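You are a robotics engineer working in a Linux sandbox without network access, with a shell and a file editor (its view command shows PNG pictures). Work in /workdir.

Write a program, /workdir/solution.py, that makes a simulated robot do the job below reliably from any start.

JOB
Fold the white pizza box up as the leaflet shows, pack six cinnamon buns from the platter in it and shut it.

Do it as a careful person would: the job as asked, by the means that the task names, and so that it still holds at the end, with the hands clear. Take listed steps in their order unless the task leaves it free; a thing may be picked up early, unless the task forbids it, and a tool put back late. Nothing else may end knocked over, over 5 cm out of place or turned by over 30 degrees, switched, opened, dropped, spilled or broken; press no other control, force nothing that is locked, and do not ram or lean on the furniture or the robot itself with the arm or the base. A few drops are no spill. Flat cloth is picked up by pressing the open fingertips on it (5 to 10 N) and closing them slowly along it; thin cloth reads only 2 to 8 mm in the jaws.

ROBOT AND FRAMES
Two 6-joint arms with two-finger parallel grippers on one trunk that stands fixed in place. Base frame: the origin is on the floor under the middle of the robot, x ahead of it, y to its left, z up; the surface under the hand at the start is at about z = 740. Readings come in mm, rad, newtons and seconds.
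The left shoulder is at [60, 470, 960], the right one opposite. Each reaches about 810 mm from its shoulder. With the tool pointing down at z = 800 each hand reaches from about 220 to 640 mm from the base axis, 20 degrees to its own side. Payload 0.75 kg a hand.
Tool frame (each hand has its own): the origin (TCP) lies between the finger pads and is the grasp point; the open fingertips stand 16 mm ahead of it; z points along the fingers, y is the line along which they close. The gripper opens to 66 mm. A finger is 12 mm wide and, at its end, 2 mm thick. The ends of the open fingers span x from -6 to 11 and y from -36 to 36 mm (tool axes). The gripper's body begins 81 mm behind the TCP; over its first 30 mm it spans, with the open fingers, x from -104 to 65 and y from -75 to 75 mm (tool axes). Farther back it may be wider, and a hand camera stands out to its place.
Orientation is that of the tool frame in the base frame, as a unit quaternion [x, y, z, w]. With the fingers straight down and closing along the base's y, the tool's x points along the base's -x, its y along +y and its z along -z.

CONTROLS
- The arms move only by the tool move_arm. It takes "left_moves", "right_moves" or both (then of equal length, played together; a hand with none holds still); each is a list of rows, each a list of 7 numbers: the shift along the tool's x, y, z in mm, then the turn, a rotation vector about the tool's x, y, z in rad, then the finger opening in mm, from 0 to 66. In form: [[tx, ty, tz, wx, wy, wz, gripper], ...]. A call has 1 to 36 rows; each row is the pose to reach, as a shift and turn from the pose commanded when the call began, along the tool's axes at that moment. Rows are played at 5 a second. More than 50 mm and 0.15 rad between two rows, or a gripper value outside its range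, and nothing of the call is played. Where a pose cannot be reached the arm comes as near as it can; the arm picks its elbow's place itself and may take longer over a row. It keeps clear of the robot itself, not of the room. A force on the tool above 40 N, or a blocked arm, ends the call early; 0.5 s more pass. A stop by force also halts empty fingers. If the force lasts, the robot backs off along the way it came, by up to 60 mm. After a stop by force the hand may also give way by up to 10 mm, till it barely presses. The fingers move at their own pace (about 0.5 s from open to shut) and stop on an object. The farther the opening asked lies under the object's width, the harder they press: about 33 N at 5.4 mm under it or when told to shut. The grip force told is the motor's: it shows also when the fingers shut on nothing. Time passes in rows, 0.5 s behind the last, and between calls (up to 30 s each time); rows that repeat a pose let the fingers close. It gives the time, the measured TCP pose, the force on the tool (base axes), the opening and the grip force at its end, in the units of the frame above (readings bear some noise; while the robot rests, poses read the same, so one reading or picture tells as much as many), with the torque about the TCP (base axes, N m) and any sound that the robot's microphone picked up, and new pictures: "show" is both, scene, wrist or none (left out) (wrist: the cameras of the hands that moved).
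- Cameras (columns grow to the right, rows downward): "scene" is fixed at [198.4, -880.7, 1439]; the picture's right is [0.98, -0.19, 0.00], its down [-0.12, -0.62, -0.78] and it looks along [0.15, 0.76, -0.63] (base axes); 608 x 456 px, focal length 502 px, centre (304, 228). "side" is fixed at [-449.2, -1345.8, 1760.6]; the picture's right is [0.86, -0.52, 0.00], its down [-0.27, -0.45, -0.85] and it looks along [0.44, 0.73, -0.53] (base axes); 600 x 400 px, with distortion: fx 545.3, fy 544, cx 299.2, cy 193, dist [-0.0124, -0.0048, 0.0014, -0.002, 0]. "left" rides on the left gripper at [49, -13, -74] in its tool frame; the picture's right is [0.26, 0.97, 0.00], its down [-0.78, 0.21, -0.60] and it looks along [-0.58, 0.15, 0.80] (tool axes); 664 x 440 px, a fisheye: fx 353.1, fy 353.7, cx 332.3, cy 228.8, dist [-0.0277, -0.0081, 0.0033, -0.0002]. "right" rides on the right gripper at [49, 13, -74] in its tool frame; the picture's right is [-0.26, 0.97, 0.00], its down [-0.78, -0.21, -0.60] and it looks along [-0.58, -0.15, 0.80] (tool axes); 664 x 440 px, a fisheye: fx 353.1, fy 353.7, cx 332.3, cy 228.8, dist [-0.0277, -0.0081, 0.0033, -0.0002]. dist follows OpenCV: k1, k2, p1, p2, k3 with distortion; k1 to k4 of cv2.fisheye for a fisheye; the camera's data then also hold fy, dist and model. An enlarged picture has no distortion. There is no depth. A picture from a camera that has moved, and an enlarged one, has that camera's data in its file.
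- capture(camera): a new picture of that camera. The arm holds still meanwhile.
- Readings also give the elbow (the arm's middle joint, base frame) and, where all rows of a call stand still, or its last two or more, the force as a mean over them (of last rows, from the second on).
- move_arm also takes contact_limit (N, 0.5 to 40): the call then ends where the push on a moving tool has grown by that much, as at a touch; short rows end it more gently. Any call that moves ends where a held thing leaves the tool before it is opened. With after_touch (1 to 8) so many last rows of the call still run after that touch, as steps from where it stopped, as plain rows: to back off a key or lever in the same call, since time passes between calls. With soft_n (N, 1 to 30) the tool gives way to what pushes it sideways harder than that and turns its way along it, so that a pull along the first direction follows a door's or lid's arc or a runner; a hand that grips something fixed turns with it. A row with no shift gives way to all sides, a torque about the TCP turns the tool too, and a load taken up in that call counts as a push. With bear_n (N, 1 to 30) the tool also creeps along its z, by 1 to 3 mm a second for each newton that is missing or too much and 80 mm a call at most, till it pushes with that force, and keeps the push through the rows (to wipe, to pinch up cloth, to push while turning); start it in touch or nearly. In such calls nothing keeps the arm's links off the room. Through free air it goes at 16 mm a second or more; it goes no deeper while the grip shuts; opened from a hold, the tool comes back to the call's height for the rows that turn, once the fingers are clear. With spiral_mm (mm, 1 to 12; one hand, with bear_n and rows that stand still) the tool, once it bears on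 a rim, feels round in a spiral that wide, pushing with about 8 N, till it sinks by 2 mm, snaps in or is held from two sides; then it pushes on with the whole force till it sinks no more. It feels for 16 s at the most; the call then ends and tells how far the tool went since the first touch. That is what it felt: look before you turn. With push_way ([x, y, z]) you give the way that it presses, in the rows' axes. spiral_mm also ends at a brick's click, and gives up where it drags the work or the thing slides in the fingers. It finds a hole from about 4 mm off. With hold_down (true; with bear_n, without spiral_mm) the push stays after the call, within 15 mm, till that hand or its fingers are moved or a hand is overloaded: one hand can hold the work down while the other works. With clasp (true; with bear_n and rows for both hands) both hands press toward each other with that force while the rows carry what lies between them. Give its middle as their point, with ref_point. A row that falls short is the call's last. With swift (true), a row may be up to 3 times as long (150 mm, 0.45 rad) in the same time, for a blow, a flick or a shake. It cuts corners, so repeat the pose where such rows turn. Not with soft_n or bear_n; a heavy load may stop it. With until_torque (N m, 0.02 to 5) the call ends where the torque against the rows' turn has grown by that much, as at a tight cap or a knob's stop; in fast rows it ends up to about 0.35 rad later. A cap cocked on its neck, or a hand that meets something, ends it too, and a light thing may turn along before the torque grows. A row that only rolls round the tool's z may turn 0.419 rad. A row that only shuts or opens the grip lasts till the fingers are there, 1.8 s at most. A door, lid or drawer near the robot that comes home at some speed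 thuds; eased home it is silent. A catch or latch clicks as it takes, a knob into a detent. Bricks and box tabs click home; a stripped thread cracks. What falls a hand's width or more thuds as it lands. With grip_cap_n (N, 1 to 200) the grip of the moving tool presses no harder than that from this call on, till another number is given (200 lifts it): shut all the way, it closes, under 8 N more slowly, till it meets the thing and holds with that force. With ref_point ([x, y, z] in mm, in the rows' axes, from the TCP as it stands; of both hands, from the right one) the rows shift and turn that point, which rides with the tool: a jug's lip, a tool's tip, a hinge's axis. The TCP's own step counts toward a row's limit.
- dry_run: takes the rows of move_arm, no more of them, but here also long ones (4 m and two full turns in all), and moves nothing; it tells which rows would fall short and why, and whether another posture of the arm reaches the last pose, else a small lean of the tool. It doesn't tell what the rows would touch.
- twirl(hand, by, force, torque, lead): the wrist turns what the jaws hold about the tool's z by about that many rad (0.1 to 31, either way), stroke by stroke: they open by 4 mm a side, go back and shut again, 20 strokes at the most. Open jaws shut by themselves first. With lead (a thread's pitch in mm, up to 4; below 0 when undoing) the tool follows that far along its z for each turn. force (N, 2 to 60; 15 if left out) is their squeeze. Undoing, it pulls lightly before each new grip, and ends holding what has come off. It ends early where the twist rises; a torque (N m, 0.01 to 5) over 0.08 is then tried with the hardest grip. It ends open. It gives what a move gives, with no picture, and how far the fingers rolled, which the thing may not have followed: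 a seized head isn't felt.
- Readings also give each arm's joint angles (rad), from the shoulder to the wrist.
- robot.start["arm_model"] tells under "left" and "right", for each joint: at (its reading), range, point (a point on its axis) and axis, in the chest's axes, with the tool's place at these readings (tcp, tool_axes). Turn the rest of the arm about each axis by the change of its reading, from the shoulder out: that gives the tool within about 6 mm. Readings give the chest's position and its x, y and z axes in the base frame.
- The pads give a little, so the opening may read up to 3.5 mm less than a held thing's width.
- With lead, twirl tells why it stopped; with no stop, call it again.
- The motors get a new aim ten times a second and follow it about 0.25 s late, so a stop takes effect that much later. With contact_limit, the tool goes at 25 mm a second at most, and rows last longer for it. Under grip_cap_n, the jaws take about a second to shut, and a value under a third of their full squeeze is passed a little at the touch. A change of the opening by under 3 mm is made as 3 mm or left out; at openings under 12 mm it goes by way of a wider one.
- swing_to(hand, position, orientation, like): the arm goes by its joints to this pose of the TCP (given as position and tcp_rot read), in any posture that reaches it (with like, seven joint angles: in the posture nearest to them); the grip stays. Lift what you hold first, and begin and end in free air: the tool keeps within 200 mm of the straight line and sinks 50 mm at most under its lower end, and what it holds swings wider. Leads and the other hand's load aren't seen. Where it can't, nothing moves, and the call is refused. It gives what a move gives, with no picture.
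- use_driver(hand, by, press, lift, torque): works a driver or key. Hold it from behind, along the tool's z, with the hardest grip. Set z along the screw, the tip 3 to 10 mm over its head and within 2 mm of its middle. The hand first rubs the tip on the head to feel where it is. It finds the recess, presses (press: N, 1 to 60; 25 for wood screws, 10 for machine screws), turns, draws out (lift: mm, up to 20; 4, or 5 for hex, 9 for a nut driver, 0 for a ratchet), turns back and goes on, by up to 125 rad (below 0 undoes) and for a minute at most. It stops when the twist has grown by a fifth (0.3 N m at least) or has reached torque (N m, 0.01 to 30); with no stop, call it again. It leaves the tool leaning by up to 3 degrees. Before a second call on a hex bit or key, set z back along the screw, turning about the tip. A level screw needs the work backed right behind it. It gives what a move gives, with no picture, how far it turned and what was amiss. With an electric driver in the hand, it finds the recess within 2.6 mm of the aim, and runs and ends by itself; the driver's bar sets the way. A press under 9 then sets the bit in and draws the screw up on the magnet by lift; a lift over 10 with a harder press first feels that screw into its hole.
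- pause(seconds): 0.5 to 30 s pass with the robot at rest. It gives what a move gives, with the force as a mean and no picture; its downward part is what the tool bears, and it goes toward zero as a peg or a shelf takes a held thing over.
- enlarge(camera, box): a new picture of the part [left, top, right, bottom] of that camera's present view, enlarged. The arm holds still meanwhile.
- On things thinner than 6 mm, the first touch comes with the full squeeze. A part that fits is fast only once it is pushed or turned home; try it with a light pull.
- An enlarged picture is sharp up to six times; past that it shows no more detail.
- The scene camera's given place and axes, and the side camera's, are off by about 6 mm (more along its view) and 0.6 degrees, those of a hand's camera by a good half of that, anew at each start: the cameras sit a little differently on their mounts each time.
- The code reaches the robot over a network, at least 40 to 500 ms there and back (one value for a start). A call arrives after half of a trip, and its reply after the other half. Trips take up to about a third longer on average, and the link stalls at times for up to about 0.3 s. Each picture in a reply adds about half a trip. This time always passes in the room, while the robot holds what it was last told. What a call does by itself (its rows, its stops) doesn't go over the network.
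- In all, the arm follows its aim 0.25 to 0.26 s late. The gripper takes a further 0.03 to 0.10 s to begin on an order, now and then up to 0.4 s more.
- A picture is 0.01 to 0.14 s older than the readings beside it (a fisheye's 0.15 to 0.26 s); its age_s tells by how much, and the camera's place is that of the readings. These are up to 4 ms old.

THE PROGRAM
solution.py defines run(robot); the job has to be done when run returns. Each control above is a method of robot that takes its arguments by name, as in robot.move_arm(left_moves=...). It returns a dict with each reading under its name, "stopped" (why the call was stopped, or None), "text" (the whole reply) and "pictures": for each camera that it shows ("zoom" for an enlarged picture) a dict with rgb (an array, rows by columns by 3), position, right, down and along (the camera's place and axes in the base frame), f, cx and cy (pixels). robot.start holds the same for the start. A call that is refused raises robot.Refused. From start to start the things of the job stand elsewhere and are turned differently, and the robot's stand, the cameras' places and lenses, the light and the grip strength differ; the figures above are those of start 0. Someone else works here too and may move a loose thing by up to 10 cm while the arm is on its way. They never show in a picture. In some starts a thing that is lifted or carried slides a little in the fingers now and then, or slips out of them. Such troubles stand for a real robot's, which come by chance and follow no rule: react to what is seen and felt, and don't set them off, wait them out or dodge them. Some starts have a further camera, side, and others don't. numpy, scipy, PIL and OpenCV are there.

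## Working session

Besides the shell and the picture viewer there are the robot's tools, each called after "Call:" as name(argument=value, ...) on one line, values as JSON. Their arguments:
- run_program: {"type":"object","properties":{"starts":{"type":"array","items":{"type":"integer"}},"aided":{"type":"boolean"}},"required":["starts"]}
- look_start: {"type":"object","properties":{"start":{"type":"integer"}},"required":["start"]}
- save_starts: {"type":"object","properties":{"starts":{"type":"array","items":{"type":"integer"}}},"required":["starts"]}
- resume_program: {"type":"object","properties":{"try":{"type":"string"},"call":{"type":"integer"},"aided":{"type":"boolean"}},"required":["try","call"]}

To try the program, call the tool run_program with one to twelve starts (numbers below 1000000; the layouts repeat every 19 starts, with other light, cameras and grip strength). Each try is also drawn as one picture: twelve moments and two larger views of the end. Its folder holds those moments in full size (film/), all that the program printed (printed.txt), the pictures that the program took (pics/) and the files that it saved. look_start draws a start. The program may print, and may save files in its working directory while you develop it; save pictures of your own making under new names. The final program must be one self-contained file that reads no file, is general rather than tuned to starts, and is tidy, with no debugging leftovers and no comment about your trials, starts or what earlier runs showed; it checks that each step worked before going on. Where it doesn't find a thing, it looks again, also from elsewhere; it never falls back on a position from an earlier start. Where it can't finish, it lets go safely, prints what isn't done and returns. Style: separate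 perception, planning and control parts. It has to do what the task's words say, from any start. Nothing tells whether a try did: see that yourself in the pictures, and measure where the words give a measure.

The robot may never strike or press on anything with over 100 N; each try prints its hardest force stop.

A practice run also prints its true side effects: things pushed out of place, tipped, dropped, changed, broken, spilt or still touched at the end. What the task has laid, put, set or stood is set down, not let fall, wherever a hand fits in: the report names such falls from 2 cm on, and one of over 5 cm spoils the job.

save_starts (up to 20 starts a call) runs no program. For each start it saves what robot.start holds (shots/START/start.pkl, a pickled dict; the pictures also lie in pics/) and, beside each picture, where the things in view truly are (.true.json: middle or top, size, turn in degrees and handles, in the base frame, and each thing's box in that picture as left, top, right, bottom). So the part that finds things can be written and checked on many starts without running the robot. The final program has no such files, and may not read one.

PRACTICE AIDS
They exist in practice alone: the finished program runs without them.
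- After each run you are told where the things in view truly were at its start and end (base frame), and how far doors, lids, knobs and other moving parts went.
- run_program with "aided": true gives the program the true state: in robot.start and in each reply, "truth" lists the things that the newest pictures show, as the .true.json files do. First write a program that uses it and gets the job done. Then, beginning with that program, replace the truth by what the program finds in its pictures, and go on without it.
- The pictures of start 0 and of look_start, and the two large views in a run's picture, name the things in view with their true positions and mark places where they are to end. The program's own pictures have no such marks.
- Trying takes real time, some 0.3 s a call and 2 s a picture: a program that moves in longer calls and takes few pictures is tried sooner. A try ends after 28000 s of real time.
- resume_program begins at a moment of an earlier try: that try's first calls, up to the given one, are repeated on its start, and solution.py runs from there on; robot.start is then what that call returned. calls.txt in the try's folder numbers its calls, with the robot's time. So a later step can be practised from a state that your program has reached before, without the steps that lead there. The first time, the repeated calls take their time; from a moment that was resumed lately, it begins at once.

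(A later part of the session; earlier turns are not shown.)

```bash
cd /workdir && dev/G 84_10 lock 200 150 | head -48; echo ---; dev/G 84_17 lock 30 150
```

```text
slide left side [ 348. -168.] -4
  stand_up None l t855 e1,-1,0 F-2,6,21 g 30.2 7.9 [344 -171 -4] fw 91 iw 85 lfe 92 ls 77 rfe 96 rs 77
  . 460 l t896 F4,-4,0 g 29.3 3.6 stopped in row 3 (left hand): the held thing left the tool; the commanded pose is now the measured o  [346 -171 -3] 
  . 466 l t904 F-4,5,2 g 32.8 1.6 stopped in row 2 (left hand): the held thing left the tool; the commanded pose is now the measured o  [346 -171 -3] 
  . 476 l t917 F-1,1,1 g 29.0 5.6 stopped in row 1 (left hand): the held thing left the tool; the commanded pose is now the measured o  [346 -171 -3] 
  roll True l t927 e1,1,-1 F4,1,11 g 8.9 22.8 [346 -172 -3] iw 122 ls 88 rs 88 wt 57
  . 486 l t932 F-0,1,0 g 13.8 3.3 stopped in row 2 (left hand): the held thing left the tool; the commanded pose is now the measured o  [346 -171 -3] 
  . 489 l t936 F-1,2,-0 g 13.5 1.9 stopped in row 2 (left hand): the held thing left the tool; the commanded pose is now the measured o  [346 -171 742
  steady None l t942 e-4,-0,1 F-2,1,21 g 11.3 5.6 [346 -171 -3] iw 121 ls 88 rs 88 wt 55
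  OOR 504 left hand out of reach, approached as far as the arm can:row 1 (row 1: the arm can't take that pose from this posture; short by 0.0 mm and 0
   rezero l -7,19,-38
   rezero r 1,3,9
look 514 r t977 [338 -154 -3] d1,3,1 
slide left side [ 348. -168.] -4
  stand_up None l t1042 e1,1,-4 F3,7,17 g 29.4 8.9 [351 -168 -5] fw 91 iw 85 lfe 94 ls 82 rfe 94 rs 82 wt 26
  . 579 l t1097 F-4,6,2 g 32.5 1.8 stopped in row 1 (left hand): the held thing left the tool; the commanded pose is now the measured o  [352 -169 -5]
  . 587 l t1109 F-4,10,2 g 16.5 3.3 stopped in row 1 (left hand): the held thing left the tool; the commanded pose is now the measured o  [352 -170 -5
  roll True l t1113 e-0,2,-2 F12,-10,3 g 9.1 22.0 [352 -170 -5] iw 122 ls 88 rs 88 wt 58
  . 594 l t1119 F-1,3,2 g 12.9 1.0 stopped in row 3 (left hand): the held thing left the tool; the commanded pose is now the measured o  [352 -170 -5]
  steady None l t1123 e-1,-1,1 F4,-12,17 g 12.5 5.5 [352 -170 -5] iw 121 ls 88 rs 88 wt 54
  OOR 608 left hand out of reach, approached as far as the arm can:row 1 (row 1: the arm can't take that pose from this posture; short by 0.0 mm and 0
   rezero l -7,16,-38
   rezero l 0,2,-11
look 618 r t1159 [344 -155 -4] d2,3,1 
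slide left side [ 348. -168.] -4
  stand_up None l t1226 e-0,1,-4 F1,6,17 g 28.7 6.7 [348 -168 -5] fw 91 iw 81 lfe 93 ls 82 rfe 93 rs 82 wt 28
  . 672 l t1263 F1,-0,1 g 28.9 7.3 stopped in row 2 (right hand): the force on the tool passed its limit at 42 N (the readings are from  [349 -169 -5]
look 682 r t1279 [347 -185 -5] d1,3,1 fw 51/51
slide left side [ 348. -168.] -4
  stand_up None l t1343 e-2,1,-4 F-1,8,20 g 29.1 7.9 [347 -168 -4] fw 91 iw 81 lfe 94 ls 82 rfe 94 rs 81 wt 27
  . 747 l t1400 F-2,6,1 g 32.7 0.2 stopped in row 2 (left hand): the held thing left the tool; the commanded pose is now the measured o  [348 -168 -4]
  . 751 l t1406 F-0,2,1 g 28.6 2.1 stopped in row 1 (right hand): the force on the tool passed its limit at 40 N (the readings are from  [349 -169 -4]
  . 754 l t1410 F2,-2,1 g 23.6 7.6 stopped in row 2 (left hand): the held thing left the tool; the commanded pose is now the measured o  [351 -171 742
  . 755 r t1412 F1,-0,3 g 9.8 0.1 stopped in row 1 (right hand): the force on the tool passed its limit at 40 N (the readings are from  [351 -171 -4] 
  . 764 l t1423 F-2,4,1 g 32.3 1.8 stopped in row 1 (left hand): the held thing left the tool; the commanded pose is now the measured o  [348 -176 -3]
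  . 767 l t1428 F4,-8,2 g 27.2 4.1 stopped in row 1 (left hand): the held thing left the tool; the commanded pose is now the measured o  [348 -177 742
  roll True l t1445 e1,2,-1 F4,-10,-6 g 9.1 22.7 [351 -170 743 -5 t1] iw 121 ls 88 rs 88 wt 58
  . 786 l t1455 F5,-17,0 g 13.5 1.3 stopped in row 4 (left hand): the held thing left the tool; the commanded pose is now the measured o  [341 -174 -4
  steady None l t1459 e-4,-5,1 F3,-12,18 g 13.0 5.3 [341 -173 -4] iw 120 ls 88 rs 88 wt 54
  OOR 800 left hand out of reach, approached as far as the arm can:row 1 (row 1: the arm can't take that pose from this posture; short by 0.0 mm and 0
   rezero l -5,20,-38
look 810 r t1495 [333 -157 -5] d1,3,2 lfe 86/82
slide left side [ 348. -168.] -3
  stand_up None l t1559 e1,-1,-5 F-4,12,19 g 29.4 7.9 [349 -171 -5] fw 91 iw 83 lfe 93 ls 82 rfe 93 rs 82 wt 29
  . 875 l t1615 F-0,0,2 g 29.1 3.0 stopped in row 1 (left hand): the held thing left the tool; the commanded pose is now the measured o  [350 -172 -4]
  . 877 l t1619 F-0,6,1 g 21.0 2.0 stopped in row 1 (left hand): the held thing left the tool; the commanded pose is now the measured o  [351 -173 -4]
  . 881 l t1624 F-3,7,1 g 16.1 2.1 stopped in row 1 (left hand): the held thing left the tool; the commanded pose is now the measured o  [351 -173 -4]
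  . 886 l t1631 F0,1,1 g 8.7 33.2 stopped in row 2 (left hand): the held thing left the tool; the commanded pose is now the measured o  [352 -173 742 
---
slide left side [ 336. -162.] 1
  stand_up None l t956 e1,-1,-1 F-2,9,18 g 30.4 8.0 [335 -166 1] ls 78 rs 78
  . 518 l t1010 F-1,2,0 g 30.6 1.3 stopped in row 1 (left hand): the held thing left the tool; the commanded pose is now the measured o  [336 -165 2] 
  roll True l t1020 e2,1,-1 F0,7,12 g 9.4 22.1 [336 -165 2] fw 91 iw 122 ls 88 rs 88 wt 56
  . 527 l t1024 F-3,9,1 g 12.7 2.1 stopped in row 3 (left hand): the held thing left the tool; the commanded pose is now the measured o  [336 -165 2] 
  steady None l t1032 e-3,-1,1 F-3,10,19 g 10.4 6.5 [336 -165 2] iw 121 ls 88 rs 88 wt 57
  . 558 l t1072 F3,-9,0 g 15.0 0.0  ['heard: click, click'] [338 -166 742 3] 
  seat True l t1074 e-2,-2,-5 F3,-8,1 g 15.0 0.0 [338 -165 742 3] 
look 570 r t1091 [338 -167 3] d3,-1,1 z1.0 a0.0,0.1 fw 88/90
CKPT lock call 571 t1097 real 434 [338 -167 742 3] lbe -10 rbe -8 
```

```bash
cd /workdir && wc -l src/* && cat src/a_geometry.py src/c_planning.py
```

```text
   321 src/a_geometry.py
   427 src/b_perception.py
   411 src/c_planning.py
   553 src/d_control.py
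   435 src/e_job.py
  2147 total
"""Fold a pizza box, pack six buns in it and shut it.

The file has four parts: geometry and models, perception, control, and the plan of the job.
Lengths are in mm, forces in N and angles in degrees, except for the arms' joints (rad).
"""
import contextlib
import functools
import itertools
import re

import cv2
import numpy as np
from scipy.ndimage import gaussian_filter, map_coordinates
from scipy.optimize import least_squares
from scipy.spatial.transform import Rotation


class Failed(Exception):
    """A step could not be done."""


# ======================================================================================
# Geometry and models
# ======================================================================================

TABLE = 740.0
DOWN = np.diag([-1.0, 1.0, -1.0])       # fingers down, closing along y
TIP_X, TIP_Z = 3.8, 16.0                # middle of the fingertips in the tool frame
OPEN = 66.0
PLATTER, PLATTER_TOP = np.array([260.0, 170.0]), TABLE + 10
BUNS, BUN_RADIUS, BUN_HEIGHT = 6, 25.0, 24.0


def sin(degrees):
    return np.sin(np.radians(degrees))


def cos(degrees):
    return np.cos(np.radians(degrees))


def unit(vector):
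    vector = np.asarray(vector, float)
    return vector / (np.linalg.norm(vector, axis=-1, keepdims=True) + 1e-12)


def rot_x(degrees):
    c, s = cos(degrees), sin(degrees)
    return np.array([[1, 0, 0], [0, c, -s], [0, s, c]])


def rot_y(degrees):
    c, s = cos(degrees), sin(degrees)
    return np.array([[c, 0, s], [0, 1, 0], [-s, 0, c]])


def rot_z(degrees):
    c, s = cos(degrees), sin(degrees)
    return np.array([[c, -s, 0], [s, c, 0], [0, 0, 1]])


def pose(position, rotation=np.eye(3)):
    frame = np.eye(4)
    frame[:3, :3], frame[:3, 3] = rotation, position
    return frame


def on_table(x, y, yaw):
    return pose([x, y, TABLE], rot_z(yaw))


def carry(frame, points):
    return np.asarray(points, float) @ frame[:3, :3].T + frame[:3, 3]


def from_twist(twist):
    return pose(twist[:3], Rotation.from_rotvec(twist[3:]).as_matrix())


def twist_between(start, end):
    """Shift and rotation vector that lead from one pose to another, in the first one's axes."""
    step = np.linalg.inv(start) @ end
    return np.r_[step[:3, 3], Rotation.from_matrix(step[:3, :3]).as_rotvec()]


def poses_between(start, end, step, turn):
    twist = twist_between(start, end)
    count = max(1, int(np.ceil(max(np.linalg.norm(twist[:3]) / step, np.linalg.norm(twist[3:]) / turn))))
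    return [start @ from_twist(twist * k / count) for k in range(1, count + 1)]


def tool_pose(frame, point, rotation, finger=0.0):
    """Tool pose that puts the fingertip at tool y = `finger` on a point of a frame."""
    return frame @ pose(np.asarray(point, float) - rotation @ [TIP_X, finger, TIP_Z], rotation)


class Kinematics:
    """One arm's six joints: waist, shoulder, elbow, forearm roll, wrist pitch and wrist roll."""

    UPPER, FORE, HAND = np.array([59.55, 0, 300.0]), 300.0, 199.8
    REACH, LEAST_PITCH = 590.0, 0.3
    LOW = np.array([-3.0, -1.8, 0.65, -3.0, 0.0, -3.0])
    HIGH = np.array([3.0, 1.2, 3.05, 3.0, 2.15, 3.0])

    def __init__(self, side):
        self.shoulder = np.array([60.0, 470.0 if side == "left" else -470.0, 960.0])

    def chain(self, joints):
        """The tool's pose, the joints' axes and a point on each."""
        links = ([0, 0, 0], [0, 0, 0], self.UPPER, [0, 0, self.FORE], [0, 0, 0], [0, 0, 0])
        rotation, point, axes, points = np.eye(3), self.shoulder, [], []
        for angle, link, axis in zip(np.degrees(joints), links, (2, 1, 1, 2, 1, 2)):
            point = point + rotation @ link
            rotation = rotation @ (rot_z if axis == 2 else rot_y)(angle)
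            axes.append(rotation[:, axis])
            points.append(point)
        return pose(point + self.HAND * rotation[:, 2], rotation), np.array(axes), np.array(points)

    def forward(self, joints):
        return self.chain(joints)[0]

    def inverse(self, tool):
        """Joint angles for a tool pose; beyond its reach the arm is taken as stretched."""
        wrist = tool[:3, 3] - self.HAND * tool[:3, 2] - self.shoulder
        upper, crank = np.linalg.norm(self.UPPER), np.arctan2(self.UPPER[0], self.UPPER[2])
        bend = np.arccos(np.clip((wrist @ wrist - upper ** 2 - self.FORE ** 2) / (2 * upper * self.FORE), -1, 1))
        waist = np.arctan2(wrist[1], wrist[0])
        shoulder = (np.arctan2(np.hypot(*wrist[:2]), wrist[2]) - crank
                    - np.arctan2(self.FORE * np.sin(bend), upper + self.FORE * np.cos(bend)))
        rest = (rot_z(np.degrees(waist)) @ rot_y(np.degrees(shoulder + bend + crank))).T @ tool[:3, :3]
        return np.array([waist, shoulder, bend + crank, np.arctan2(rest[1, 2], rest[0, 2]),
                         np.arccos(np.clip(rest[2, 2], -1, 1)), np.arctan2(rest[2, 1], -rest[2, 0])])

    def reaches(self, tool):
        joints = self.inverse(tool)
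        return bool(np.all(joints > self.LOW) and np.all(joints < self.HIGH))

    def ease(self, tool):
        """How far (mm) a pose is from the stretched arm, and from the straight wrist at which the joints whirl."""
        wrist = tool[:3, 3] - self.HAND * tool[:3, 2] - self.shoulder
        return min(self.REACH - np.linalg.norm(wrist), (self.inverse(tool)[4] - self.LEAST_PITCH) * self.HAND)

    def gravity(self, joints):
        """Torque of the arm's own weight on each joint (N m)."""
        tool, axes, points = self.chain(joints)
        masses = ((0.8, (points[1] + points[2]) / 2, 2), (0.7, (points[2] + points[4]) / 2, 3),
                  (0.9, 0.65 * points[4] + 0.35 * tool[:3, 3], 5))
        torque = np.zeros(6)
        for mass, middle, borne_by in masses:
            arms = (middle - points[:borne_by]) / 1000
            torque[:borne_by] -= 9.81 * mass * (arms[:, 1] * axes[:borne_by, 0] - arms[:, 0] * axes[:borne_by, 1])
        return torque


# The blank lies in the box frame: origin under the middle of the base, u across, v toward the
# front wall. "Right" is the side with u < 0.
CARD = 2.8
HALF_WIDTH, HALF_DEPTH, WALL = 101.5, 86.5, 53.5
LID_HINGE, LID_HALF_WIDTH, LID_DEPTH = -140.5, 97.5, 162.0


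class Panel:
    """A convex piece of the blank. Its hinge passes through `hinge`, square to `outward`."""

    SPACING = 6.0

    def __init__(self, name, parent, hinge, outward, corners, creases, holes=()):
        self.name, self.parent = name, parent
        self.hinge, self.outward = np.array([*hinge, CARD / 2]), np.array([*outward, 0.0])
        corners = np.array(corners, float)
        sides = self.sides_of(corners)
        self.corners = np.array([[*c, z] for c in corners for z in (0, CARD)])
        self.planes = np.array([[0, 0, 1, -CARD], [0, 0, -1, 0]] + [[*n, 0, -n @ a] for a, _, n in sides])
        self.white = np.array([True, True] + [k in creases for k in range(len(sides))])
        edges = [(*side, z, False) for side in sides for z in (0, CARD)]
        edges += [(a, b, -n, CARD, True) for hole in holes for a, b, n in self.sides_of(np.array(hole, float))]
        points, tangents, normals, in_hole = [], [], [], []
        for a, b, normal, z, hole in edges:
            count = int(np.linalg.norm(b - a) / self.SPACING)
            for share in (np.arange(count) + 1) / (count + 1):
                points.append([*(a + share * (b - a)), z])
                tangents.append([*unit(b - a), 0])
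                normals.append([*normal, 0])
                in_hole.append(hole)
        self.points, self.tangents, self.normals, self.in_hole = map(np.array, (points, tangents, normals, in_hole))

    @staticmethod
    def sides_of(corners):
        sides = []
        for a, b in zip(corners, np.roll(corners, -1, 0)):
            normal = unit([b[1] - a[1], a[0] - b[0]])
            sides.append((a, b, normal * np.sign(normal @ (a - corners.mean(0)))))
        return sides

    def bent(self, angle):
        axes = np.stack([self.outward, np.cross([0, 0, 1], self.outward), [0, 0, 1]], 1)
        rotation = axes @ rot_y(-angle) @ axes.T
        return pose(self.hinge - rotation @ self.hinge, rotation)


def blank_panels():
    def strip(name, parent, near, far, near_half, far_half, creases):
        corners = [(-near_half, near), (near_half, near), (far_half, far), (-far_half, far)]
        return Panel(name, parent, (0, near), (0, np.sign(far - near)), corners, creases)

    slots = [[(s * 37.7, 78), (s * 74.7, 78), (s * 74.7, 82.8), (s * 37.7, 82.8)] for s in (-1, 1)]
    base = [(s * HALF_WIDTH, t * HALF_DEPTH) for s, t in ((-1, -1), (1, -1), (1, 1), (-1, 1))]
    panels = [Panel("base", None, (0, 0), (1, 0), base, range(4), slots),
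              strip("front wall", "base", HALF_DEPTH, 140, 102.8, 102.8, (0, 2)),
              strip("wall top", "front wall", 140, 147, 99, 99, (0, 2)),
              strip("inner wall", "wall top", 147, 197.5, 98.8, 96.0, (0,)),
              strip("back wall", "base", -HALF_DEPTH, LID_HINGE, 101.6, 101.6, (0, 2)),
              strip("lid", "back wall", LID_HINGE, LID_HINGE - LID_DEPTH, LID_HALF_WIDTH, LID_HALF_WIDTH, range(4)),
              strip("lid flap", "lid", LID_HINGE - LID_DEPTH, -347.5, 93.3, 81, (0,))]
    side = [(HALF_WIDTH, -83.6), (HALF_WIDTH, 83.6), (155.0, 83.6), (155.0, -83.6)]
    ear = [(105.4, 83.6), (153.1, 83.6), (153.1, 123.0), (143.1, 143.2), (105.4, 143.2)]
    wing = [(LID_HALF_WIDTH, -146), (LID_HALF_WIDTH, -296.5), (142.7, -278.2), (142.7, -194.8), (133.1, -176.8),
            (124.1, -163.3), (115.0, -153.4), (106.7, -147.6)]
    tab = [(38.3, 197.5), (74.8, 197.5), (71.5, 200.6), (41.2, 200.6)]
    for hand, s in (("right", -1), ("left", 1)):
        panels += [Panel(f"{hand} side", "base", (s * HALF_WIDTH, 0), (s, 0), np.multiply(side, (s, 1)), (0, 1, 3)),
                   Panel(f"{hand} lid wing", "lid", (s * LID_HALF_WIDTH, 0), (s, 0), np.multiply(wing, (s, 1)), (0,)),
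                   Panel(f"{hand} tab", "inner wall", (0, 197.5), (0, 1), np.multiply(tab, (s, 1)), (0,))]
        panels += [Panel(f"{hand} {end} ear", f"{hand} side", (0, t * 83.6), (0, t), np.multiply(ear, (s, t)), (0,))
                   for end, t in (("front", 1), ("back", -1))]
    return {panel.name: panel for panel in panels}


PANELS = blank_panels()
HINGES = [name for name in PANELS if name != "base" and not name.endswith("tab")]
LOCKED = {"front wall": 89.5, "wall top": 86.0, "inner wall": 93.5, "left side": 89.0, "right side": 89.0,
          "left front ear": 89.5, "right front ear": 89.5}


def hanging_on(names):
    """The named panels and all that hang on them."""
    found = []
    for name, panel in PANELS.items():
        if name in names or panel.parent in found:
            found.append(name)
    return found


class Box:
    """Where the box stands and how far each of its creases is bent."""

    def __init__(self, x, y, yaw, angles=None):
        self.x, self.y, self.yaw = x, y, yaw
        self.angles = dict(angles or dict.fromkeys(HINGES, 0.0))

    @property
    def frame(self):
        return on_table(self.x, self.y, self.yaw)

    def moved(self, x, y, yaw):
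        return Box(x, y, yaw, self.angles)

    def bent(self, angles):
        return Box(self.x, self.y, self.yaw, {**self.angles, **angles})

    def is_loose(self, hinge):
        """Whether to look for a change in a crease: not while it is flat, nor once the inner wall is rolled over it.

        The wall top is too narrow to tell its angle by sight.
        """
        if hinge == "wall top" or hinge in LOCKED and self.angles["wall top"] > 50:
            return False
        return bool(self.angles[hinge]) or hinge.endswith("ear") and self.angles[PANELS[hinge].parent] > 60

    def panel_frames(self):
        frames = {None: self.frame}
        for name, panel in PANELS.items():
            frames[name] = frames[panel.parent] @ panel.bent(self.angles.get(name, 0.0))
        return frames

    def corners(self, names=PANELS):
        frames = self.panel_frames()
        return np.concatenate([carry(frames[name], PANELS[name].corners) for name in names])

    def first_hits(self, origin, rays):
        """For each ray: the distance to the card, and how white it looks there. Steep outer faces may lie in shade."""
        frames = self.panel_frames()
        nearest, white = np.full(len(rays), np.inf), np.zeros(len(rays))
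        for name, panel in PANELS.items():
            planes = panel.planes @ np.linalg.inv(frames[name])
            slope = rays @ planes[:, :3].T
            crossing = -(planes @ [*origin, 1]) / np.where(abs(slope) < 1e-9, 1e-9, slope)
            entries = np.where(slope < 0, crossing, -np.inf)
            entry, leaving = entries.max(1), np.where(slope >= 0, crossing, np.inf).min(1)
            hit = (entry < leaving) & (entry > 0) & (entry < nearest)
            shaded = (np.arange(len(planes)) == 1) & (planes[:, 2] < 0.3)
            nearest[hit], white[hit] = entry[hit], (panel.white - shaded / 2)[entries.argmax(1)[hit]]
        return nearest, white

    def is_near(self, points, margin):
        """Which of the points lie, seen from above, no farther than this outside the card's outline."""
        outline = cv2.convexHull(np.float32(self.corners()[:, :2]))
        return np.array([cv2.pointPolygonTest(outline, (float(x), float(y)), True) > -margin for x, y, _ in points], bool)

    def footprint(self, grid, margin=0.0):
        """Mask of the cells of a table grid that lie under the card."""
        mask = np.zeros(grid.shape, np.uint8)
        for name in PANELS:
            cells = np.round(grid.cells(self.corners([name])) * 16).astype(np.int32)
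            cv2.fillConvexPoly(mask, cv2.convexHull(cells), 1, shift=4)
        return cv2.distanceTransform(1 - mask, cv2.DIST_L2, 3) * grid.step <= margin


class Grid:
    """Square cells over a part of the table; columns run along x and rows along y."""

    def __init__(self, x_range, y_range, step):
        self.origin, self.step = np.array([x_range[0], y_range[0]], float), step
        self.xy = np.stack(np.meshgrid(np.arange(*x_range, step), np.arange(*y_range, step)), -1)
        self.shape = self.xy.shape[:2]

    def cells(self, points):
        return (np.asarray(points)[..., :2] - self.origin) / self.step

    def points(self, height):
        return np.dstack([self.xy, np.full(self.shape, height)])


# ======================================================================================
# Planning
# ======================================================================================

ACROSS = rot_z(90) @ DOWN               # fingers down, closing along x
CLEAR = 110.0                           # fingertips this far above the card pass over the walls
PARKED = {"left": pose([340, 200, 1030], rot_x(-38) @ rot_z(-90) @ DOWN),       # its camera overlooks the box
          "right": pose([310, -540, 1040], DOWN)}
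< truncated lines 339-460 >
...r", 1 if hand == "left" else -1

    def hand(self, angle):
        point = [self.sign * (HALF_WIDTH - self.RADIUS * sin(angle)), -83.7 - self.RADIUS * cos(angle), self.HEIGHT]
        return tool_pose(np.eye(4), point, rot_x(15) @ DOWN)

    def path(self):
        return [self.hand(angle) for angle in (*range(-30, 131, 10), 138, 144, 147, 147, 147, *range(130, 50, -12))]

    def key_poses(self):
        return [self.hand(angle) for angle in (-35, 90, 147)]


class RollOver:
    """The left hand's way of standing the front wall up and rolling the inner wall down over the ears."""

    ACROSS_AT, LEANS, MIDDLE = -5.0, (38.0, 55.0), 83.5
    HOLD = tool_pose(np.eye(4), [-15, -25, CARD], rot_x(30) @ DOWN, -5)
    ROLLED, RIDGE = {**LOCKED, "wall top": 58.0, "inner wall": 121.0, "left side": 88.0, "right side": 88.0}, 80.5

    @staticmethod
    def sprung(box):
        """The box after the wall has sprung back. The wall top keeps a bend if the inner wall has ever been down."""
        return box.bent({"front wall": 54.0, "wall top": 31.0 if box.angles["wall top"] > 25 else 6.0, "inner wall": 82.0,
                         "left side": 82.0, "right side": 82.0, "left front ear": 86.0, "right front ear": 86.0})

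    @classmethod
    def hand(cls, outer, inner):
        """Tool pose and opening for the fingertips' (v, height) outside and inside the wall."""
        lean = np.degrees(np.arctan2(inner[1] - outer[1], outer[0] - inner[0]))
        return tips_at([cls.ACROSS_AT, *inner], [cls.ACROSS_AT, *outer], np.interp(lean, (5, 35), (-25, 0)))

    @classmethod
    def behind_wall(cls, angle, radius):
        outer = np.array([HALF_DEPTH + 1 + radius * cos(angle) + CARD / 2, CARD / 2 + radius * sin(angle)])
        lean = np.interp(angle, (15, 50), cls.LEANS)
        return cls.hand(outer, outer + OPEN * np.array([-cos(lean), sin(lean)]))

    @classmethod
    def approach(cls, wall):
        return cls.behind_wall(max(7, wall - 15), 62)[0]

    @classmethod
    def raising(cls, wall):
        """Up behind the wall, and with the inner finger onto the inner wall, just beside the ridge."""
        start = max(8, wall - 14)
        return ([cls.behind_wall(start, 54)]
                + [cls.behind_wall(angle, 47 - angle / 18) for angle in range(10, 91, 16) if angle > start]
                + [cls.hand((89, height), inner) for height, *inner in ((42, 58, 90), (41, 66, 80), (40, 72, 70), (40, 74, 65))])

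    @classmethod
    def clamp(cls):
        return cls.hand((88.3, 39), (74, 63))

    @classmethod
    def rolling(cls):
        """The inner fingertip slides away from the ridge as it presses, and so draws the wall top over."""
        tips = ((31, 64, 52), (27, 60, 46), (23, 57, 40), (21, 57, 34), (20, 60, 29), (19, 65, 24), (19, 71, 21), (19, 77, 20))
        return [cls.hand((86.5, height), inner) for height, *inner in tips]

    @staticmethod
    def squaring(sign):
        """The right hand's pose astride a side, and the opening that stands the side upright. It leans off the robot."""
        lean, opening = (3, 0) if sign > 0 else (16, 9)
        return tool_pose(np.eye(4), [sign * (HALF_WIDTH - 1 - opening / 3), -45, 24],
                         rot_y(-sign * lean) @ rot_x(15) @ ACROSS), opening

    @staticmethod
    def astride(v, height, lean=0.0):
        """The left hand's fingertips on both sides of the doubled wall."""
        return tool_pose(np.eye(4), [-15, v, height], rot_x(lean) @ DOWN @ rot_y(-25))

    @staticmethod
    def on_ridge(v):
        """The right hand's closed fingertips on the wall top, with their edges across it."""
        return tool_pose(np.eye(4), [80, v, 58], rot_y(18) @ ACROSS)

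    @classmethod
    def key_poses(cls, left, right):
        return ([(left, tool) for tool in (cls.approach(0), cls.rolling()[-1][0], cls.astride(cls.MIDDLE, 5))]
                + [(right, tool) for tool in (cls.HOLD, cls.squaring(1)[0], cls.squaring(-1)[0], cls.on_ridge(cls.RIDGE))])


class Lid:
    """The right hand's ways of raising the back wall and shutting the lid, while the left one holds the front wall.

    Points are (v, height) in the box frame. A hand with a positive lean lies toward the front.
    """

    SHUT = {"back wall": 88.0, "lid": 93.0, "lid flap": 86.0, "left lid wing": 89.0, "right lid wing": 89.0}
    SPRUNG = {"back wall": 45.0, "lid": 40.0, "lid flap": 55.0}

    @staticmethod
    def point(wall, lid, along, inside=0.0):
        """The point so far along the lid from its crease, and so far to its inner side."""
        slope = wall + lid
        return np.array([-HALF_DEPTH + (LID_HINGE + HALF_DEPTH) * cos(wall) - along * cos(slope) + inside * sin(slope),
                         CARD / 2 - (LID_HINGE + HALF_DEPTH) * sin(wall) + along * sin(slope) + inside * cos(slope)])

    @staticmethod
    def hand(point, lean, finger=0.0):
        return tool_pose(np.eye(4), [0, *point], rot_x(-lean) @ DOWN, finger)

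    @classmethod
    def by_flap(cls, slope, rest):
        """The flap, which rests at an angle of its own, between the fingers, with the lid at this slope."""
        wall, lid, flap = min(slope, 90), max(slope - 90, 0), np.interp(slope, (0, 100), (rest + 10, 35))
        return cls.hand(cls.point(wall, lid, LID_DEPTH + 22 * cos(flap), 22 * sin(flap)), slope + flap - 90)

    @classmethod
    def from_behind(cls, slope):
        """Tool pose and opening with the front finger on the lid; at last the other one stands behind the back wall."""
        wall, lid = min(slope, 90), max(slope - 90, 0)
        tip = cls.point(wall, lid, np.interp(lid, (0, 55), (138, 55)), -CARD / 2)
        lean = np.interp(lid, (0, 58, 80), (-50, -40, -22))
        backstop = (tip[0] + HALF_DEPTH + CARD / 2) / cos(lean)
        gap = np.interp(lid, (52, 58), (OPEN, min(OPEN, backstop)))
        return cls.hand(tip, lean, gap / 2), gap

    @classmethod
    def on_flap(cls, lid, flap):
        """The point of the flap's outer face on which the left hand pushes."""
        return cls.point(90, lid, LID_DEPTH + 26 * cos(flap) + CARD / 2 * sin(flap), 26 * sin(flap) - CARD / 2 * cos(flap))

    @classmethod
    def key_poses(cls, left, right):
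        return ([(left, tool) for tool in (ON_RIDGE, cls.hand((120, 175), 42), cls.hand((73, 48), 22))]
                + [(right, tool) for tool in (cls.by_flap(0, 40), cls.by_flap(100, 40), cls.from_behind(148)[0])])


class Packing:
    """Where the buns go, and how the left hand holds them: leaning, for reach, with its camera on the lower side."""

    SLOTS = np.array([(58, -38), (-58, -38), (0, -38), (58, 22), (-58, 22), (0, 22)], float)
    LIMITS = np.array([(-64, -52), (64, 42)], float)        # of a bun's middle, so that the lid's flaps pass it
    HELD = np.array([TIP_X, 0, 11])
    FINGERS = np.array([(x + widening * up, s * (BUN_RADIUS + 3.7 + 0.46 * up), TIP_Z - up) for up in range(0, 65, 4)
                        for x, widening in ((8.8, 0.19), (3.8, 0), (-1.3, -0.35)) for s in (-1, 1)])
    BODY = np.array([(x, y, -68) for x in (35, 63) for y in (-27, 1)] + [(65, y, -81) for y in (-40, 0, 40)]
                    + [(x, y, -81) for x in (-20, 20) for y in (-75, 75)] + [(-104, y, -81) for y in (-30, 30)])

    @classmethod
    def hand(cls, point, yaw, lean, tilt=0.0):
        """Tool pose that holds a bun with the middle of its underside at a point."""
        rotation = rot_z(yaw) @ rot_y(tilt) @ rot_x(-lean) @ rot_z(-90) @ DOWN
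        return pose(np.add(point, [0, 0, BUN_HEIGHT / 2]) - rotation @ cls.HELD, rotation)

    @classmethod
    def ease(cls, arm, tool):
        return min(arm.kinematics.ease(tool), carry(tool, cls.BODY)[:, 0].min() - Room.STAND_TOP)

    @staticmethod
    def off_buns(points, buns, floor):
        """The least distance of the points from the buns."""
        beside = np.linalg.norm(points[:, None, :2] - buns, axis=-1) - BUN_RADIUS
        return np.maximum(beside, points[:, 2:] - floor - BUN_HEIGHT).min(initial=np.inf)

    @classmethod
    def grasp(cls, arm, point, others, leans=(24, 30, 36, 42)):
        """The yaw and lean at which to take a bun on the table or the platter, or to set it down there."""
        toward = arm.kinematics.shoulder - point

        def score(option):
            tool = cls.hand(point, *option)
            ease = min(cls.ease(arm, tool @ pose([0, 0, -back])) for back in (0, 110))
            return min(ease, 8) + min(cls.off_buns(carry(tool, cls.FINGERS), others, point[2]), 12) - option[1] / 6

        yaws = np.degrees(np.arctan2(-toward[0], toward[1])) + np.array([0, -15, 15, -30, 30, -45, 45, -60, -75])
        return max(itertools.product(yaws, leans), key=score)

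    @staticmethod
    def first_bun(arm, buns):
        """The nearest bun goes first: the hand leans over its place to take the others."""
        return buns[np.linalg.norm(buns - arm.kinematics.shoulder, axis=1).argmin()]

    @classmethod
    def next_place(cls, arm, frame, packed, held_at):
        """Tool pose that sets a bun, held at this lean, in the next free place between the packed ones (u, v)."""
        def room(place):
            return np.linalg.norm(packed - place, axis=1).min(initial=np.inf) - 2 * BUN_RADIUS

        slot = max(cls.SLOTS, key=lambda place: min(room(place), -15))
        places = np.clip(slot + Grid((-20, 21), (-20, 21), 4).xy.reshape(-1, 2), *cls.LIMITS)
        places = sorted(places, key=lambda place: np.linalg.norm(place - slot) - 3 * min(room(place), 6))[:5]

        def score(option):
            place, yaw, lean, tilt = option
            tool = cls.hand([*place, CARD], yaw, lean, tilt)
            u, v, height = (points := carry(tool, np.vstack([cls.FINGERS, cls.BODY]))).T
            off_walls = np.maximum(np.min([100 - abs(u), 78 - v, v + 81], 0), height - 57).min()
            return (min(off_walls, 4) + min(cls.off_buns(points, packed, CARD), 2) + 2 * min(room(place), 5)
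                    + 2 * min(cls.ease(arm, frame @ tool), 3) - 0.4 * np.linalg.norm(place - slot)
                    - 0.2 * np.hypot(lean - held_at, tilt))

        options = itertools.product(places, range(-30, 46, 15), range(16, 41, 4), (-8, -4, 0, 4, 8))
        place, yaw, lean, tilt = max(options, key=score)
        return frame @ cls.hand([*place, CARD + BUN_RADIUS * sin(np.hypot(lean - held_at, tilt))], yaw, lean, tilt)

    @classmethod
    def key_poses(cls):
        return [cls.hand([*cls.SLOTS[0], CARD], 25, 32), cls.hand([*cls.SLOTS[1], CARD], -10, 30, 6)]

    @staticmethod
    def free_spot(platter, buns):
        """The spot on the platter that lies farthest from its buns."""
        half = PLATTER / 2 - BUN_RADIUS - 15
        spots = carry(platter, Grid(*[(-h, h + 1) for h in half], 5).points(PLATTER_TOP - TABLE).reshape(-1, 3))
        return max(spots, key=lambda spot: np.linalg.norm(buns - spot[:2], axis=1).min(initial=np.inf))


def handle(side):
    """Tool pose, in the box frame, that holds a standing side between the fingers."""
    return tool_pose(np.eye(4), [HALF_WIDTH if side == "left side" else -HALF_WIDTH, 0, 24], ACROSS)


ON_RIDGE = tool_pose(np.eye(4), [0, 66, 57], rot_x(-56) @ DOWN)     # the closed fingers lie across the front wall
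DRAG = tool_pose(np.eye(4), [0, -40, CARD], ACROSS)


class Room:
    """Tells how much space the box and the hands have at any place on the table."""

    STAND_FOOT, STAND_TOP = 125.0, 182.0        # the robot's stand ends at these x
    HAND = np.array([(x, y, -81) for x in (-104, -20, 65) for y in (-75, 0, 75)]
                    + [(x, y, -200) for x in (-40, 40) for y in (-40, 40)] + [(4, -45, 0), (4, 45, 0)])

    def __init__(self, standing, platter):
        self.standing, self.to_standing = standing, self.distances(standing)
        self.set_platter(platter)

    def set_platter(self, platter):
        self.platter, self.to_anything = platter, self.distances(self.standing | platter_holds(platter, WORK_AREA.xy))

    @staticmethod
    def distances(mask):
        outside, inside = (cv2.distanceTransform(np.uint8(m), cv2.DIST_L2, 5) for m in (~mask, mask))
        return np.minimum(outside - inside, 100) * WORK_AREA.step

    def margins(self, places, box, hands):
        """The least clearance of the card and of the (arm, pose in the box frame) pairs at each (x, y, yaw)."""
        places = np.atleast_2d(places)

        def placed(points):
            flat = (points[:, 0] + 1j * points[:, 1]) * np.exp(1j * np.radians(places[:, 2:]))
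            return np.stack([flat.real + places[:, :1], flat.imag + places[:, 1:2]], -1)

        def clearance(points, distances, edge):
            xy = placed(points)
            cells = np.clip(np.round(WORK_AREA.cells(xy)).astype(int), 0, np.subtract(distances.shape[::-1], 1))
            return np.minimum(distances[cells[..., 1], cells[..., 0]], xy[..., 0] - edge).min(1, initial=np.inf)

        outline = cv2.convexHull(np.float32(box.moved(0, 0, 0).corners()[:, :2]))[:, 0]
        outline = np.concatenate([np.linspace(a, b, int(np.linalg.norm(b - a) / 40) + 1, endpoint=False)
                                  for a, b in zip(outline, np.roll(outline, -1, 0))])
        margins = [clearance(outline, self.to_anything, self.STAND_FOOT)]
        for arm, tool in hands:
            points, wrist = carry(tool, self.HAND), carry(tool, [[0, 0, -Kinematics.HAND]])
            reach = np.linalg.norm(placed(wrist)[:, 0] - arm.kinematics.shoulder[:2], axis=1)
            margins += [clearance(points[points[:, 2] < 45], self.to_anything, self.STAND_FOOT),
                        clearance(points[:9], self.to_standing, self.STAND_TOP),
                        clearance(points[9:], self.to_standing, 0),
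                        Kinematics.REACH - np.hypot(reach, TABLE + wrist[0, 2] - arm.kinematics.shoulder[2])]
        return np.min(margins, 0)

    def margin(self, box, hands):
        return self.margins([box.x, box.y, box.yaw], box, hands)[0]

    def best_place(self, box, hands, mover, may_turn, later=()):
        """The roomiest place for the hands' work, and if possible for later work, that the mover can slide the box to."""
        here = np.array([box.x, box.y, box.yaw])
        yaws = np.r_[box.yaw, np.arange(-16, 17, 4)] if may_turn else [box.yaw]
        places = np.array(list(itertools.product(np.arange(300, 521, 6), np.arange(-300, -20, 6), yaws)), float)
        tightest = np.min([self.margins(here + share * (places - here), box, [mover])
                           for share in (0.15, 0.35, 0.6, 0.8, 1)], 0)
        places = np.vstack([here, places[tightest > min(2, self.margin(box, [mover]) - 2)]])
        margins = self.margins(places, box, hands)
        scores = (np.minimum(margins, 12) + np.minimum(margins, 28) + 0.6 * np.clip(self.margins(places, box, later), -10, 20)
                  - 0.02 * np.linalg.norm((places - here)[:, :2], axis=1) - 0.04 * abs(places[:, 1] + 200)
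                  - 0.7 * abs(places[:, 2]))
        return box.moved(*places[scores.argmax()]), scores.max()
```

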